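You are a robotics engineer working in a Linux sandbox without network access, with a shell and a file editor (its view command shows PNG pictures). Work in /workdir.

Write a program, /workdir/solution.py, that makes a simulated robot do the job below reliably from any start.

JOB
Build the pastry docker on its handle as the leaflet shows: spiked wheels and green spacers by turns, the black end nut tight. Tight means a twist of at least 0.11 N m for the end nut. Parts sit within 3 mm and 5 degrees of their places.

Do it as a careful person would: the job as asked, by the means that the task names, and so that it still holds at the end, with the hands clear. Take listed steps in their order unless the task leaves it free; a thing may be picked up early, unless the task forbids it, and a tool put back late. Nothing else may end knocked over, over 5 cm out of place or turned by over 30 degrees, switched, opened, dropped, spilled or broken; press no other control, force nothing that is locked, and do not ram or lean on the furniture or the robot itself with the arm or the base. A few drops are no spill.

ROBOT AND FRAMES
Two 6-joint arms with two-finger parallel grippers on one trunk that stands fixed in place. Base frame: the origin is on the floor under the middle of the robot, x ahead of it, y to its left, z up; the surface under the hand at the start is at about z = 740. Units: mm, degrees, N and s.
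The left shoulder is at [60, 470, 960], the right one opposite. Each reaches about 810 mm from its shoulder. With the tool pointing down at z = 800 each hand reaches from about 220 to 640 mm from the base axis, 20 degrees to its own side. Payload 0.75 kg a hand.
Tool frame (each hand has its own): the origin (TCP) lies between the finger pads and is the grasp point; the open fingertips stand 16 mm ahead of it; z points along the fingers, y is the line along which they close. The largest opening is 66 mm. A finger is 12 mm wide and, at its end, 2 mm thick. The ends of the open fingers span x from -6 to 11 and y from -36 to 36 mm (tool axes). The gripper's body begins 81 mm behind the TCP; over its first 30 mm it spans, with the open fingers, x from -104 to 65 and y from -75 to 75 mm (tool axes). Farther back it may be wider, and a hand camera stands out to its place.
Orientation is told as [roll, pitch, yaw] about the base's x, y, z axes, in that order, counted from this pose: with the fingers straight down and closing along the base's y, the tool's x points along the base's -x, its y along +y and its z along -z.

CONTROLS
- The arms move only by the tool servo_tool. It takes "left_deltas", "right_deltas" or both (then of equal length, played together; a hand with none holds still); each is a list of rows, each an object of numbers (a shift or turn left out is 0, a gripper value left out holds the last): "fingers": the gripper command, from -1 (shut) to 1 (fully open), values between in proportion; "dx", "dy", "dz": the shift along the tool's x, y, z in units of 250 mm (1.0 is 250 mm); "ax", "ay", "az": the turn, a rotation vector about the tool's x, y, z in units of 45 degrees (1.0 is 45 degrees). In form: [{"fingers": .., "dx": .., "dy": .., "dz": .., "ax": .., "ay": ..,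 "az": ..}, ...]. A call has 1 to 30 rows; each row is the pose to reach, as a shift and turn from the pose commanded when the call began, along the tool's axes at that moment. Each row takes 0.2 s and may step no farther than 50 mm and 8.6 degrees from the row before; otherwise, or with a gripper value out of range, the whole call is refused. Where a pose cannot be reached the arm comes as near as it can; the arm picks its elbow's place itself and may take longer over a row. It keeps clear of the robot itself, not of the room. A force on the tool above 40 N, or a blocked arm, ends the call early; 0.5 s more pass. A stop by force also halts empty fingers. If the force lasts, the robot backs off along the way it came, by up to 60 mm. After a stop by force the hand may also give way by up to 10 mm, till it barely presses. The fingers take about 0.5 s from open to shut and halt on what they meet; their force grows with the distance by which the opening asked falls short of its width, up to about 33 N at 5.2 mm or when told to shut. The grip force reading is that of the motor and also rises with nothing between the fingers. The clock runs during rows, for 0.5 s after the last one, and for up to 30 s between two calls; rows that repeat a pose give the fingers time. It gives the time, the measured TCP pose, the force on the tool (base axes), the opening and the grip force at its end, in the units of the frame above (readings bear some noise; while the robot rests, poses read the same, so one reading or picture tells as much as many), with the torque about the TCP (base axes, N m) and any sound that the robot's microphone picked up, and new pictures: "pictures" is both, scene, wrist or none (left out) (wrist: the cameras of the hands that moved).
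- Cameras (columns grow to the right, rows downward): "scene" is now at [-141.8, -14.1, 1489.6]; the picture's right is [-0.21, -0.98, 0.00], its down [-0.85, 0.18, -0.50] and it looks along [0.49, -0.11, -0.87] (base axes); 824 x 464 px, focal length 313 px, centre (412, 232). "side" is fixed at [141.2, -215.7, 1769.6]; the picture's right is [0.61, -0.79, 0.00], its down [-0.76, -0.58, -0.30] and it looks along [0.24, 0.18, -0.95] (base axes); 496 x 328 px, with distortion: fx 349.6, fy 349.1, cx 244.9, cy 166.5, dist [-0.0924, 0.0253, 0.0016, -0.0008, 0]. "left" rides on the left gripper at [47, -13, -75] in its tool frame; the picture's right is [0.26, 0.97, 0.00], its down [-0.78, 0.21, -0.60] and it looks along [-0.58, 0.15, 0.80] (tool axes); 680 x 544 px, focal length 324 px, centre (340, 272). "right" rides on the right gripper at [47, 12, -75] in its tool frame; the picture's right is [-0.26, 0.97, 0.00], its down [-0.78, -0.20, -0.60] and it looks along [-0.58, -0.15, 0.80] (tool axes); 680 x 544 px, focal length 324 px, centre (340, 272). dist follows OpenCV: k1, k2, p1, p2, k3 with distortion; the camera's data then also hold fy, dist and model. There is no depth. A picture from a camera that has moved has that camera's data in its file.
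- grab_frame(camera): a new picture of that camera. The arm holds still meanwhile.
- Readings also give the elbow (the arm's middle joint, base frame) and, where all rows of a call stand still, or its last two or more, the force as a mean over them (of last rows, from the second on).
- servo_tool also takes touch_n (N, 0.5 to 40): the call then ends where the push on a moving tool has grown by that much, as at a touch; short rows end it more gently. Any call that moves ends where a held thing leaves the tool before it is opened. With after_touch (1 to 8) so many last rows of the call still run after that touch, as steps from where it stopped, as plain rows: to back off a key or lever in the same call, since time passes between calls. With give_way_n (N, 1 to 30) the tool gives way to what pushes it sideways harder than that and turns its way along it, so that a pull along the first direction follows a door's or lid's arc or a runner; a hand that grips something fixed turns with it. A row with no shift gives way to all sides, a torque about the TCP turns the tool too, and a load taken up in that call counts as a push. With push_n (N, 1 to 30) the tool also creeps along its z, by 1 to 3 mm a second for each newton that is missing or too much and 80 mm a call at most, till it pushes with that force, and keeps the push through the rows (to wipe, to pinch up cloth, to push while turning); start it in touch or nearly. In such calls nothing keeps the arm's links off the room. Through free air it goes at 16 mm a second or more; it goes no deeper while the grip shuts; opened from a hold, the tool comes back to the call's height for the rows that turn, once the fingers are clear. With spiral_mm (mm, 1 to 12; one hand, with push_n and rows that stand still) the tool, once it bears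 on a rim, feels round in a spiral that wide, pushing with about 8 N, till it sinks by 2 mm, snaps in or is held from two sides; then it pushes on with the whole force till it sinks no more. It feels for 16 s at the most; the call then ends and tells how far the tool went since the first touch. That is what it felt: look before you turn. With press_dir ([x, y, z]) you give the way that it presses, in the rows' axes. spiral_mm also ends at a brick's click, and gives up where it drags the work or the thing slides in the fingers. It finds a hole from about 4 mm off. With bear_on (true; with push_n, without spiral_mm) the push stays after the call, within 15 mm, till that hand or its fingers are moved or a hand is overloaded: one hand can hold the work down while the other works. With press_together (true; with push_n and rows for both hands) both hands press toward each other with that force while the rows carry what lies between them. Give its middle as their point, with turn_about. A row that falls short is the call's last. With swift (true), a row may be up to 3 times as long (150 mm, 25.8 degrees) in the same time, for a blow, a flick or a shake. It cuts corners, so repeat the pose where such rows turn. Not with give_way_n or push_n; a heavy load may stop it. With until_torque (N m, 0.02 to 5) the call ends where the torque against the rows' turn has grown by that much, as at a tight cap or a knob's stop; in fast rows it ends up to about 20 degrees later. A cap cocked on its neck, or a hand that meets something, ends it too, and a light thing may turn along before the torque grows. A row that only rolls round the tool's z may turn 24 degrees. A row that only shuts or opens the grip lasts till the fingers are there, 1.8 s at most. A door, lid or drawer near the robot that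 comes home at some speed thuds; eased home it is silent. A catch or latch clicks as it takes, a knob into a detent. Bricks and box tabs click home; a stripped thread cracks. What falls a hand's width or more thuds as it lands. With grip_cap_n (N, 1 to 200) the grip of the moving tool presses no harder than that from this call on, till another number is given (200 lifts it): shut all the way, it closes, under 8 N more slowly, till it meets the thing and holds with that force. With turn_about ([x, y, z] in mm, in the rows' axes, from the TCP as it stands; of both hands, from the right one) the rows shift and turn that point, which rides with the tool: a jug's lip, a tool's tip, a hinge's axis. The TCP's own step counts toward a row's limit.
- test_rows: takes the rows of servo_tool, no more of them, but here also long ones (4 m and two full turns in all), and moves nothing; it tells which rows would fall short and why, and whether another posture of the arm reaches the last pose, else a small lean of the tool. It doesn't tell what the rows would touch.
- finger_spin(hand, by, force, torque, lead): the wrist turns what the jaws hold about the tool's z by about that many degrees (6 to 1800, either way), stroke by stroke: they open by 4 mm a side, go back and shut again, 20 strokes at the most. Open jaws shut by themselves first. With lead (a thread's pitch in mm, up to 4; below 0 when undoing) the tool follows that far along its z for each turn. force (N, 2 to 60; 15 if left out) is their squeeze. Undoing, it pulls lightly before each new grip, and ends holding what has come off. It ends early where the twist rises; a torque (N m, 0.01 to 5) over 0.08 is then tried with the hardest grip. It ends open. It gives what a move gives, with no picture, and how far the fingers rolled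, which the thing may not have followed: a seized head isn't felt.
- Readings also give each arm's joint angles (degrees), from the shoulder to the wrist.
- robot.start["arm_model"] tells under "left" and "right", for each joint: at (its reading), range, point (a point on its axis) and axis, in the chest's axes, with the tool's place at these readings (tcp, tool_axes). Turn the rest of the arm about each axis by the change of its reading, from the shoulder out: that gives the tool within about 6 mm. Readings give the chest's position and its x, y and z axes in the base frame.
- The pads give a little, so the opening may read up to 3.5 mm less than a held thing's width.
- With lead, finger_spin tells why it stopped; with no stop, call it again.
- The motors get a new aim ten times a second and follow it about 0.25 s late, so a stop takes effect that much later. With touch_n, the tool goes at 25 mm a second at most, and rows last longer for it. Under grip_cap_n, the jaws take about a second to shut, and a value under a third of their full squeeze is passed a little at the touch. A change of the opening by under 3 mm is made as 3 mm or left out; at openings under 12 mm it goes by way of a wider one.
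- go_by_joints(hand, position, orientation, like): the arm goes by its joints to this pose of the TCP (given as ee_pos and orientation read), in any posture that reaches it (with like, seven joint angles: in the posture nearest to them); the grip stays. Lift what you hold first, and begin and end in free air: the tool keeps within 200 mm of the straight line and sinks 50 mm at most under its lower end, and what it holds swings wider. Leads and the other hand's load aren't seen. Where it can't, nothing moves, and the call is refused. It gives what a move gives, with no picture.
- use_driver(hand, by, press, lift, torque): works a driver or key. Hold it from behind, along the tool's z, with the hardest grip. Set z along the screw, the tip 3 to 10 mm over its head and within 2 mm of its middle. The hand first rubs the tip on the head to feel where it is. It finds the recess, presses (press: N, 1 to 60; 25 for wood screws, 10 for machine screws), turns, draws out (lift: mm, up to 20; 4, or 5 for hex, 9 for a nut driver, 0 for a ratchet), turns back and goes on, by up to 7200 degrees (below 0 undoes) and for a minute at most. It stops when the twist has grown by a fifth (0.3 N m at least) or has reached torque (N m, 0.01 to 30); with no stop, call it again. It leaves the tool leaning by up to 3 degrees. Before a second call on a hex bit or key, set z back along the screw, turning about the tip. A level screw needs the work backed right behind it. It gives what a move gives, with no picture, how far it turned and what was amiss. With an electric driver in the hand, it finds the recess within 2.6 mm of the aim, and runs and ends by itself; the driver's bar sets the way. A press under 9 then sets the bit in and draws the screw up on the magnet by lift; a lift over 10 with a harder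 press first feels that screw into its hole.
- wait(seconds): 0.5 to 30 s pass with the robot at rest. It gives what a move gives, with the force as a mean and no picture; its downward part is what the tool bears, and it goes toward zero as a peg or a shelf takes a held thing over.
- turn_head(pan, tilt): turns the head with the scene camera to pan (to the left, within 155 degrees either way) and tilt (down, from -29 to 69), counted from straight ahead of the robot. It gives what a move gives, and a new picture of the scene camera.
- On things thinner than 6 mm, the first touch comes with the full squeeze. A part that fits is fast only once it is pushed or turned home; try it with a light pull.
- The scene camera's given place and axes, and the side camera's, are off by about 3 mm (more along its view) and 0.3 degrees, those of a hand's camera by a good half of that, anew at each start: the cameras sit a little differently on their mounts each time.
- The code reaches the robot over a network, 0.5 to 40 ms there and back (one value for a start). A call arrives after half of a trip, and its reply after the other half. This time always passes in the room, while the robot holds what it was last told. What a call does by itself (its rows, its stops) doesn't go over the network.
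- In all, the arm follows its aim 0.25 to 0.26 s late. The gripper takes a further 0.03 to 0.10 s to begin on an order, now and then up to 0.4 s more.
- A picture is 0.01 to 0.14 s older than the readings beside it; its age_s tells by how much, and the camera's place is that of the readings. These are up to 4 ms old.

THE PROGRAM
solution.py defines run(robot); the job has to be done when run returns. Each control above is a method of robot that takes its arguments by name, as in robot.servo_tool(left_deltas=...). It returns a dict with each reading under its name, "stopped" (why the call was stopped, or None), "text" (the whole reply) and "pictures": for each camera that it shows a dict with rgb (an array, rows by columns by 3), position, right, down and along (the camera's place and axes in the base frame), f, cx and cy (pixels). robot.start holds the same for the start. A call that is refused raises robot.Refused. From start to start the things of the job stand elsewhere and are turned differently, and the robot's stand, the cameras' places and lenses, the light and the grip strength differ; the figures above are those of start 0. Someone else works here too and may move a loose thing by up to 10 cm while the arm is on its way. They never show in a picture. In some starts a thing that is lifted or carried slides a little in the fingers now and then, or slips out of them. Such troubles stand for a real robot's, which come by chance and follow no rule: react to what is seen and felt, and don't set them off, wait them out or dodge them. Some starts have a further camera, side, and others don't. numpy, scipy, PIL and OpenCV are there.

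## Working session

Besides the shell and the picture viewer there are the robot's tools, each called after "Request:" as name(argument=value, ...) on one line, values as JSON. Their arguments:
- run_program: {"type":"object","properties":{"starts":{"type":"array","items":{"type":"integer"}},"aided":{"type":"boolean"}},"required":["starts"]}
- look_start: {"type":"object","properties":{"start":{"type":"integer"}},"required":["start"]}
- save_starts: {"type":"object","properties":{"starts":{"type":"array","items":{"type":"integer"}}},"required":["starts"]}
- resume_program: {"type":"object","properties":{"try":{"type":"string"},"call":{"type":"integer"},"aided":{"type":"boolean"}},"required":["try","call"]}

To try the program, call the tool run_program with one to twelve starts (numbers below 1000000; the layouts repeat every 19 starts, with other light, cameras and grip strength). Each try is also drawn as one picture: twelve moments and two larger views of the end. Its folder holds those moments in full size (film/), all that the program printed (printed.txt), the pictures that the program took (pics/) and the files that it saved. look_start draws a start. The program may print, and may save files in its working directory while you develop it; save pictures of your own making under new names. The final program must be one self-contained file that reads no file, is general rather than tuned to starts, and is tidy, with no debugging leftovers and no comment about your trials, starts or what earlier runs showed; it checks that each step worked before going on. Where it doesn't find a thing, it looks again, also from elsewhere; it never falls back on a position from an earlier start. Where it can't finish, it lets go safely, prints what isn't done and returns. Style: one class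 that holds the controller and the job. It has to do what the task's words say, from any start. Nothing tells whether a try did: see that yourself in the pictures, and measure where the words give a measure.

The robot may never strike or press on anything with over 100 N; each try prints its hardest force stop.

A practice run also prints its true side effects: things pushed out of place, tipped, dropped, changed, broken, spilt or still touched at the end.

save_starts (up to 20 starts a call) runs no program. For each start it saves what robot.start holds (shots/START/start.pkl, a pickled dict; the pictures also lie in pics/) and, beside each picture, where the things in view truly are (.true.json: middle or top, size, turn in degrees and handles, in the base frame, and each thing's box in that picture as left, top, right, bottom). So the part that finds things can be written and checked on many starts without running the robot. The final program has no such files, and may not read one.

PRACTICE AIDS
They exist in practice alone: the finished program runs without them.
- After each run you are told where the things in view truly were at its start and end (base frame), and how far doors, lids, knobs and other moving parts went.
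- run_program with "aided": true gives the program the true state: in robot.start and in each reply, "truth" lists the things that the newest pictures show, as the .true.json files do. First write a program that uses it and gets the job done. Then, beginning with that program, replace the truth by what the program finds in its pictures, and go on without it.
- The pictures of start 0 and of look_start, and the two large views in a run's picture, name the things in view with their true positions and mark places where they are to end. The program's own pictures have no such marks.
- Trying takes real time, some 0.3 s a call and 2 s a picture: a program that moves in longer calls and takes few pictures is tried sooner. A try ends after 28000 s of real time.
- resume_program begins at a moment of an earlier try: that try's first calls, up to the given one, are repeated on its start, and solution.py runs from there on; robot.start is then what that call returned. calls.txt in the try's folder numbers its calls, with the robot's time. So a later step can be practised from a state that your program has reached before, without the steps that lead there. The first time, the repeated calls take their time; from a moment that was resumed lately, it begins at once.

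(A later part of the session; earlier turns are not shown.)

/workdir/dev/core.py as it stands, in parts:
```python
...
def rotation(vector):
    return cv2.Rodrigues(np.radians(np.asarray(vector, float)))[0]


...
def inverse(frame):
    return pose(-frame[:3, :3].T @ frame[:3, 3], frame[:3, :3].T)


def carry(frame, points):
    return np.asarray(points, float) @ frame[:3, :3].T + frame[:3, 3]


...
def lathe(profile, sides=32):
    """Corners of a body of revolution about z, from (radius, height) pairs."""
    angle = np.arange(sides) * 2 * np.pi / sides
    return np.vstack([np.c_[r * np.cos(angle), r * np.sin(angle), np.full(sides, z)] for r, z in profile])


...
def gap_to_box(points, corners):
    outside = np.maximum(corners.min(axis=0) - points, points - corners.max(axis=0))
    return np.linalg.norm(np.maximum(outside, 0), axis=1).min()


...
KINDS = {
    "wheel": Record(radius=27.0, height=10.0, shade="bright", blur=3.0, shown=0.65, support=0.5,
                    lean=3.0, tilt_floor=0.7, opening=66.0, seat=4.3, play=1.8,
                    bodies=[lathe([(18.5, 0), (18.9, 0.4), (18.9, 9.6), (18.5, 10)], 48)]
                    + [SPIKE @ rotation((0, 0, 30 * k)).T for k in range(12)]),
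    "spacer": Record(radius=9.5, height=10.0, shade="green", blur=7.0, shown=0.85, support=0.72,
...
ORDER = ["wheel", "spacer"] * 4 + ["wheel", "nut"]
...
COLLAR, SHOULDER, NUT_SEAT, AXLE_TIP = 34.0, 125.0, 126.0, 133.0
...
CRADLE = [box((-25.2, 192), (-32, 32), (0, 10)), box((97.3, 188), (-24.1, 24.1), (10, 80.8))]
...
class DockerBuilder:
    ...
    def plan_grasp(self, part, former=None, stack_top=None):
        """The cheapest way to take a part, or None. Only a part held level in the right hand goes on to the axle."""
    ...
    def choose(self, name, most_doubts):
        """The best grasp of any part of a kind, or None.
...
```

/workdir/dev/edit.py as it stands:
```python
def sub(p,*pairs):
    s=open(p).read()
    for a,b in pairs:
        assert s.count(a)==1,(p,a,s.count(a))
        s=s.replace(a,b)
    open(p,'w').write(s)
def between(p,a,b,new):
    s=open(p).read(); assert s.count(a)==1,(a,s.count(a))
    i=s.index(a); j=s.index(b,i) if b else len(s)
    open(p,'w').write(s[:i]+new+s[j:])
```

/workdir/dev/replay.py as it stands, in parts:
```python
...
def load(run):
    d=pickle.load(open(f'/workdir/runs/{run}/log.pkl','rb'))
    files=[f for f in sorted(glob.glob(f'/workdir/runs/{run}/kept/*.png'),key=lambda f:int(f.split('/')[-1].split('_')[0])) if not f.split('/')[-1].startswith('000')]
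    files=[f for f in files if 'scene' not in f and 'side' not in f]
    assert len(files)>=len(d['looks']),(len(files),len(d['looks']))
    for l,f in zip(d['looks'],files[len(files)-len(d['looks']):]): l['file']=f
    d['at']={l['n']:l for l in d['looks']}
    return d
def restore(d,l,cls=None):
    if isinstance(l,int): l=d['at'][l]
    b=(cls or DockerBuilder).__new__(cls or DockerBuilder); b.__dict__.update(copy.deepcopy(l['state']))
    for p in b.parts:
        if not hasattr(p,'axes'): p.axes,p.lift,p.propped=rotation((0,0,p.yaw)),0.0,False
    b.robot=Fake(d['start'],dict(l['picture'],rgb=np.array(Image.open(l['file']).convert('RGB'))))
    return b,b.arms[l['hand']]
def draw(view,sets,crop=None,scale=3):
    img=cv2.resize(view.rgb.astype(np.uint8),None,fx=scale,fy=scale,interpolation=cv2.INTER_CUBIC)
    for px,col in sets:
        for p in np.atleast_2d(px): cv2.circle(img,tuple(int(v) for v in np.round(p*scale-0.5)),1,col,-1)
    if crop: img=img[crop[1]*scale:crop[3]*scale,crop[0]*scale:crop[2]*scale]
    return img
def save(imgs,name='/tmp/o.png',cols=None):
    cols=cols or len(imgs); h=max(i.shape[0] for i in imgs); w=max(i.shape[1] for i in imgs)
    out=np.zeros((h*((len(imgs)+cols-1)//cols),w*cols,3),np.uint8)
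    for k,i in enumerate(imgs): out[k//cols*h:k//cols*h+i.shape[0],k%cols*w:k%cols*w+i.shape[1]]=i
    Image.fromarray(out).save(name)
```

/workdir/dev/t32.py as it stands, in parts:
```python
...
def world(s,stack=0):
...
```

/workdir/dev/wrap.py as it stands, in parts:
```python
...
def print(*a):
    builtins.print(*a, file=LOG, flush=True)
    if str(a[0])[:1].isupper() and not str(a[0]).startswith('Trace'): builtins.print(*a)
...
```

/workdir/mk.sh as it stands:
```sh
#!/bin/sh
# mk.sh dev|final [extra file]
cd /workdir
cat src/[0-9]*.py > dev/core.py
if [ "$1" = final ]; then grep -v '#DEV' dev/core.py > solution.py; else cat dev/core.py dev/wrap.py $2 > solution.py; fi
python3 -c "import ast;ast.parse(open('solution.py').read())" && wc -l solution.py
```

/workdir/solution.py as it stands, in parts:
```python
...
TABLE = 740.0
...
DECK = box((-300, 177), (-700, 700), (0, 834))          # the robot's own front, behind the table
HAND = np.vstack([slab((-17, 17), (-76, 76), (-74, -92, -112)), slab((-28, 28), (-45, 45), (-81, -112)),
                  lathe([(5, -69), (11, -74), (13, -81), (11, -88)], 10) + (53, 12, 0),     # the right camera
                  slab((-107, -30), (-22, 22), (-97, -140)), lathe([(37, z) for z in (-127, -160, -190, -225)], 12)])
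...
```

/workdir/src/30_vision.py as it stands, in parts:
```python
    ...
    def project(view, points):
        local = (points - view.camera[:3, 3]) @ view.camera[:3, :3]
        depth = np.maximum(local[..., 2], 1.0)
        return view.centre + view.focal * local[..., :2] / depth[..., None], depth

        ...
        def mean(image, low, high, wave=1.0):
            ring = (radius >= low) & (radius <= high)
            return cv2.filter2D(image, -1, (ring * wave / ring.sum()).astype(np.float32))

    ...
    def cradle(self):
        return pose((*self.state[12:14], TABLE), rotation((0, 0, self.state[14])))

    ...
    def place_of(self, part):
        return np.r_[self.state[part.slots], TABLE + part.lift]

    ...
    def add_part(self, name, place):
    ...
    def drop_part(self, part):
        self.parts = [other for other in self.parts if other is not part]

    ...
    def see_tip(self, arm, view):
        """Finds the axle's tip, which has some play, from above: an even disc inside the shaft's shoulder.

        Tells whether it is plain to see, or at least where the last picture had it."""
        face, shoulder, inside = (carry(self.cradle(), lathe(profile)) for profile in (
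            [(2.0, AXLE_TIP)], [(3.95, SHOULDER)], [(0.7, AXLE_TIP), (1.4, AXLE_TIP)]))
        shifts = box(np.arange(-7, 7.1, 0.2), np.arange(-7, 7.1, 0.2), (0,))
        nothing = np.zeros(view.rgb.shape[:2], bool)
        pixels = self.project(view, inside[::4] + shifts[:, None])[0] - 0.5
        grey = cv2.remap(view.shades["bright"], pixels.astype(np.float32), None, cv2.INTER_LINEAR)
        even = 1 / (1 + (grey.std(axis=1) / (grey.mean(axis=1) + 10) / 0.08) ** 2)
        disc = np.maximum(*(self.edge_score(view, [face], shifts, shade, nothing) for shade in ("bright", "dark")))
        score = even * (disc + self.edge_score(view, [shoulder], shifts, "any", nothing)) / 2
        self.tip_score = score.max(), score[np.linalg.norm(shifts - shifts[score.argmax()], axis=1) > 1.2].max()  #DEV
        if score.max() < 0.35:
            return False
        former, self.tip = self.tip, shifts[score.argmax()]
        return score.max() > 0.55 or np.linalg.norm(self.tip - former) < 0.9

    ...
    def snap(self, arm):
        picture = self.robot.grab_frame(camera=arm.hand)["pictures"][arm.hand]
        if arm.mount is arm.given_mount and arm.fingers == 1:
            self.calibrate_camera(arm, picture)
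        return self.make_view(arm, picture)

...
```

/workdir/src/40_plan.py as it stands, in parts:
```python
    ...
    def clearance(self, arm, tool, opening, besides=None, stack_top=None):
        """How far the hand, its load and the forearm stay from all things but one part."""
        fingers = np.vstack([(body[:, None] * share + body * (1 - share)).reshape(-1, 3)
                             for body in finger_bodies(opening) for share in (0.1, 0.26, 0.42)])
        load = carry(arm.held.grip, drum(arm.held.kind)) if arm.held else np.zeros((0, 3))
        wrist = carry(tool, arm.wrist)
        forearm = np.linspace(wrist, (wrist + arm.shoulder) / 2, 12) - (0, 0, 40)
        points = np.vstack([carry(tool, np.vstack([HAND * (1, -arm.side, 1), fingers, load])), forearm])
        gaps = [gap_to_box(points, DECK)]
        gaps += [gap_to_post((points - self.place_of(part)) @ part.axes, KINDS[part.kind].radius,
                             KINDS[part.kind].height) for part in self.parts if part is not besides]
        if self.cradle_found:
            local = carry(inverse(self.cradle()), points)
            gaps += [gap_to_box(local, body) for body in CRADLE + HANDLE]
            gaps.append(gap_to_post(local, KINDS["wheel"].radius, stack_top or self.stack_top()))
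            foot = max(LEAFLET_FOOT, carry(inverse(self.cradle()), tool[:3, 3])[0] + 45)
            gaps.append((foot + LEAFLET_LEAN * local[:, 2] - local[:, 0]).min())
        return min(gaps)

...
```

```bash
cd /workdir && cat > dev/t67.py <<'E'
from replay import *
imgs=[]
for item in sys.argv[1:]:
    d=load(item.split(":")[0]); n=int(item.split(":")[1])
    b,arm=restore(d,n); v=b.snap(arm); ok=b.see_tip(arm,v)
    px=[b.project(v,carry(b.cradle(),lathe(p,12))+b.tip)[0] for p in ([(2.0,AXLE_TIP)],[(3.95,SHOULDER)])]
    c=px[0].mean(0).astype(int); print(item,ok,b.tip,np.round(b.tip_score,2))
    imgs.append(draw(v,[(px[0],(255,0,0)),(px[1],(0,255,0))],crop=(c[0]-35,max(c[1]-35,0),c[0]+35,c[1]+35),scale=5))
save(imgs,cols=min(4,len(imgs)))
E
grep -H "  tip .*False" runs/02[89]*/log.txt | cut -c1-100; grep -h "  tip " runs/02[89]*/log.txt | wc -l; python3 dev/t67.py $(grep -H "  tip .*False" runs/02[89]*/log.txt | sed 's/runs.\(.*\).log.txt:.\([0-9]*\) .*/\1:\2/' | head -16)
```

```text
runs/028_start51/log.txt:[231 t=304]   tip [ 1.4 -1.   0. ] False [39. 29.] [([440.0, -81.0, 812.0],
runs/028_start52/log.txt:[279 t=332]   tip [ 1.2 -2.   0. ] False [51. 36.] [([472.0, -178.0, 812.0]
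runs/029_start60/log.txt:[38 t=49]   tip [ 0.2 -1.8  0. ] False [54. 43.] [([417.0, -102.0, 812.0], 
runs/029_start60/log.txt:[96 t=122]   tip [0.4 1.6 0. ] False [50. 38.] [([418.0, -102.0, 812.0], 1)
runs/029_start60/log.txt:[98 t=123]   tip [1.4 1.8 0. ] False [53. 41.] [([418.0, -102.0, 812.0], 1)
runs/029_start60/log.txt:[100 t=125]   tip [0.6 2.6 0. ] False [49. 42.] [([418.0, -102.0, 812.0], 1
runs/029_start62/log.txt:[243 t=300]   tip [-0.8 -0.8  0. ] False [50. 37.] [([373.0, -171.0, 812.0]
runs/029_start81/log.txt:[33 t=52]   tip [0.4 1.6 0. ] False [54. 41.] [([375.0, -171.0, 812.0], 0)]
runs/029_start81/log.txt:[250 t=306]   tip [0.6 2.2 0. ] False [52. 33.] [([373.0, -171.0, 812.0], 0
256
028_start51:231 False [ 1.4 -1.   0. ] [0.39 0.29]
028_start52:279 False [ 1.2 -2.   0. ] [0.51 0.36]
029_start60:38 False [ 0.2 -1.8  0. ] [0.54 0.43]
029_start60:96 False [0.4 1.6 0. ] [0.5  0.38]
029_start60:98 False [1.4 1.8 0. ] [0.53 0.41]
029_start60:100 False [0.6 2.6 0. ] [0.49 0.42]
029_start62:243 False [-0.8 -0.8  0. ] [0.5  0.37]
029_start81:33 False [0.4 1.6 0. ] [0.54 0.41]
029_start81:250 False [0.6 2.2 0. ] [0.52 0.33]
```

View /tmp/o.png

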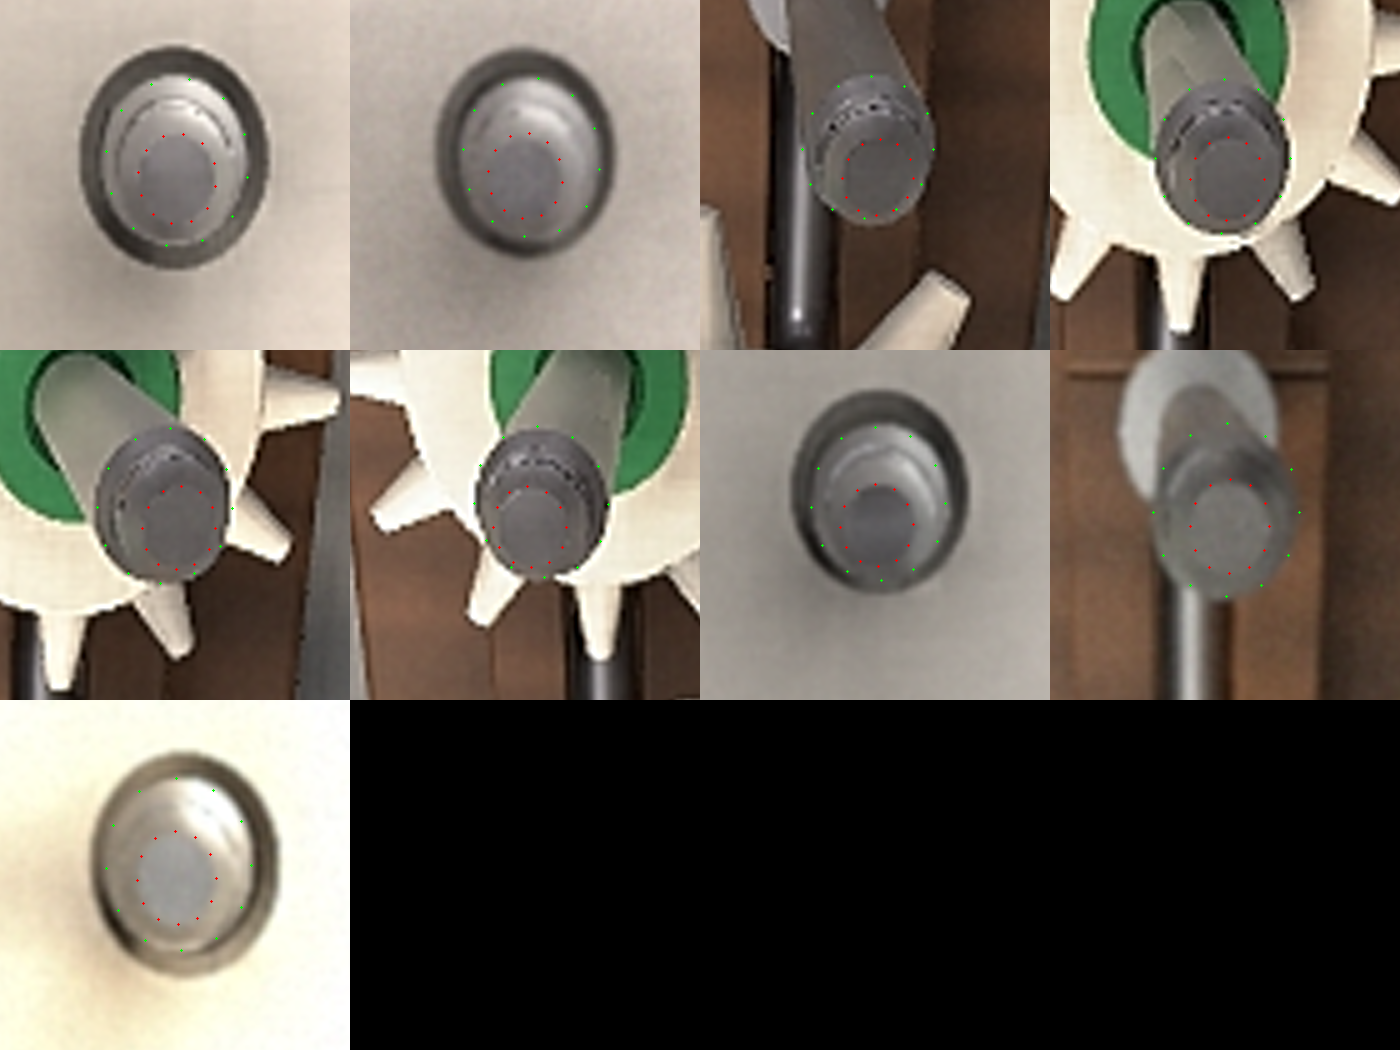

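```bash
cd /workdir && python3 - <<'E'
import sys; sys.path.insert(0,'dev')
from edit import *
sub('src/30_vision.py',('np.linalg.norm(self.tip - former) < 0.9','np.linalg.norm(self.tip - former) < 1.5'))
E
./mk.sh dev; cat > dev/t68.py <<'E'
from t32 import *
rng=np.random.default_rng(int(sys.argv[1]))
W=[world(s) for s in range(19)]
def reach(p): return min(np.hypot(p[0]-60,p[1]-470),np.hypot(p[0]-60,p[1]+470))
loc={k:[carry(inverse(b.cradle()),b.place_of(p)) for b in W for p in b.parts if p.kind==k] for k in KINDS}
gap=min(np.linalg.norm(b.place_of(p)-b.place_of(q))-KINDS[p.kind].radius-KINDS[q.kind].radius for b in W for p in b.parts for q in b.parts if p is not q)
cg={k:min(gap_to_box(l[None],CRADLE[0])-KINDS[k].radius for l in loc[k]) for k in KINDS}
far=max(reach(b.place_of(p)) for b in W for p in b.parts)
print('gap',gap,cg,'far',far)
crs=[b.state[12:15].copy() for b in W]; nbad=0; N=int(sys.argv[2])
for it in range(N):
    b=world(0); b.parts=[]; b.state[12:15]=[crs[rng.integers(19)][k] for k in range(3)]+rng.normal(0,1,3)*(8,8,2)
    for name in ORDER:
        while True:
            l=loc[name][rng.integers(len(loc[name]))]+rng.normal(0,15,3)*(1,1,0); p=carry(b.cradle(),l); r=KINDS[name].radius
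            if p[0]-r>194 and reach(p)<far and gap_to_box(l[None],CRADLE[0])-r>cg[name] and all(np.linalg.norm(b.place_of(o)-p)>r+KINDS[o.kind].radius+gap for o in b.parts): break
        q=b.add_part(name,p); q.solid=True; q.axes=rotation((0,0,rng.uniform(0,30)))
    bad=[]
    for name in ORDER:
        g=b.choose(name,1)
        if g is None:
            q=[p for p in b.parts if p.kind==name][0]; keep=b.parts; b.parts=[q]; alone=bool(b.plan_grasp(q)); early=bool(b.plan_grasp(q,stack_top=COLLAR)); b.parts=keep
            bad.append((len(b.stack),name,b.place_of(q)[:2].round().tolist(),carry(inverse(b.cradle()),b.place_of(q))[:2].round().tolist(),'alone',alone,'early',early)); b.drop_part(q)
        else: b.drop_part(g.part)
        b.stack.append(name)
    if bad: nbad+=1; print(it,b.state[12:15].round(),bad,flush=True)
print(nbad,'of',N)
E
(python3 dev/t68.py 0 90 > /tmp/a0 & python3 dev/t68.py 1 90 > /tmp/a1; wait); cat /tmp/a0 /tmp/a1 | cut -c1-250
```

```text
1546 solution.py
gap 26.507731342539614 {'wheel': np.float64(13.4508131386103), 'spacer': np.float64(19.5), 'nut': np.float64(8.444631152208103)} far 682.0351897079798
0 of 90
gap 26.507731342539614 {'wheel': np.float64(13.4508131386103), 'spacer': np.float64(19.5), 'nut': np.float64(8.444631152208103)} far 682.0351897079798
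65 [ 432. -136.   -5.] [(8, 'wheel', [574.0, -56.0], [134.0, 93.0], 'alone', False, 'early', False)]
74 [ 425. -118.   -5.] [(8, 'wheel', [571.0, -48.0], [139.0, 82.0], 'alone', False, 'early', False)]
2 of 90
```

```bash
cd /workdir && python3 - <<'E'
import sys; sys.path.insert(0,'dev')
from edit import *
sub('src/40_plan.py',('gaps = [gap_to_box(points, DECK)]','gaps = [gap_to_box(points, DECK), points[:len(HAND), 2].min() - TABLE]'))
E
./mk.sh final; python3 dev/t32.py | cut -c1-200 | sed -n '5p;10p;13p;19p'; grep -n "DEV\|truth\|open(\|print" solution.py; awk 'length>120' solution.py; sed -n '/the map$/,/planning$/p' solution.py | sed -n 1,45p
```

```text
1369 solution.py
4 w(531,-21)l y-21 p-36 r23>119 2s
9 s(454,-248)r y90 p0 r6 | w(443,23)l y-8 p-8 r54>72 | s(204,-384)r y0 p29 r20>79 | w(229,-44)r y-4 p15 r20>33 3s
12 s(207,-103)r y-180 p-12 r9>120 | w(443,202)l y0 p-8 r27>210 | w(440,47)l y18 p-8 r14>119 | w(228,158)l y-4 p15 r18>159 | w(222,10)l y32 p29 r16>102 11s
18 w(576,24)l y-30 p-36 r20>239 2s
1346:                print(f"Setback: {setback}.")
1361:            print(f"The docker is built; its nut bore a twist of {self.twist:.2f} N m.")
1363:            print("Not done. Still to be put on or tightened: " + ", ".join(ORDER[len(self.stack):]) + ".")
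1365:            print("Not done: the hands could not be emptied and taken clear.")
    # ------------------------------------------------------------ the map

    def start_estimate(self, arm):
        """Joint errors turn the hand by some degrees, but shift it by little."""
        shift = self.forward(arm, arm.motors, about=carry(self.tool(arm), (0, 0, -60)))[1][:3]
        information = np.diag(1 / np.array([1.0, 2.5, 3, 3, 3.5, 3.5]) ** 2) + shift.T @ shift / 7 ** 2
        self.covariance[arm.errors, arm.errors] = np.linalg.inv(information)
        arm.last_look = arm.motors
        self.calibrate_camera(arm, self.robot.start["pictures"][arm.hand])

    def cradle(self):
        return pose((*self.state[12:14], TABLE), rotation((0, 0, self.state[14])))

    def near_cradle(self, place):
        return (np.abs(carry(inverse(self.cradle()), place)[:2]) < KIT_RANGE).all()

    def place_of(self, part):
        return np.r_[self.state[part.slots], TABLE + part.lift]

    def loosen(self, slots, values, spread):
        """Starts the estimate of a thing's place afresh."""
        self.state[slots] = values
        self.covariance[slots, :] = self.covariance[:, slots] = 0
        self.covariance[slots, slots] = spread ** 2

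    def add_part(self, name, place):
        size = len(self.state)
        self.state, self.covariance = np.r_[self.state, 0, 0], np.pad(self.covariance, (0, 2))
        part = Record(slots=[size, size + 1], kind=name, axes=np.eye(3), lift=0.0, propped=False,
                      seen=0, eye=None, solid=False)
        self.loosen(part.slots, place[:2], 60.0)
        self.parts.append(part)
        return part

    def drop_part(self, part):
        self.parts = [other for other in self.parts if other is not part]

    def update_map(self, arm, view, sightings):
        """The map as corrected by fitted poses, each given as (slots, fit, least error in 6 axes).

        A sighting without slots only says that its thing lies on the table. The result also tells
        how badly each sighting disagrees with the corrected map, and where it then lies."""
        self.aim_view(arm, view)
        seen = [inverse(view.tool) @ found.pose for _, found, _ in sightings]
        prior, state = self.state.copy(), self.state.copy()
```

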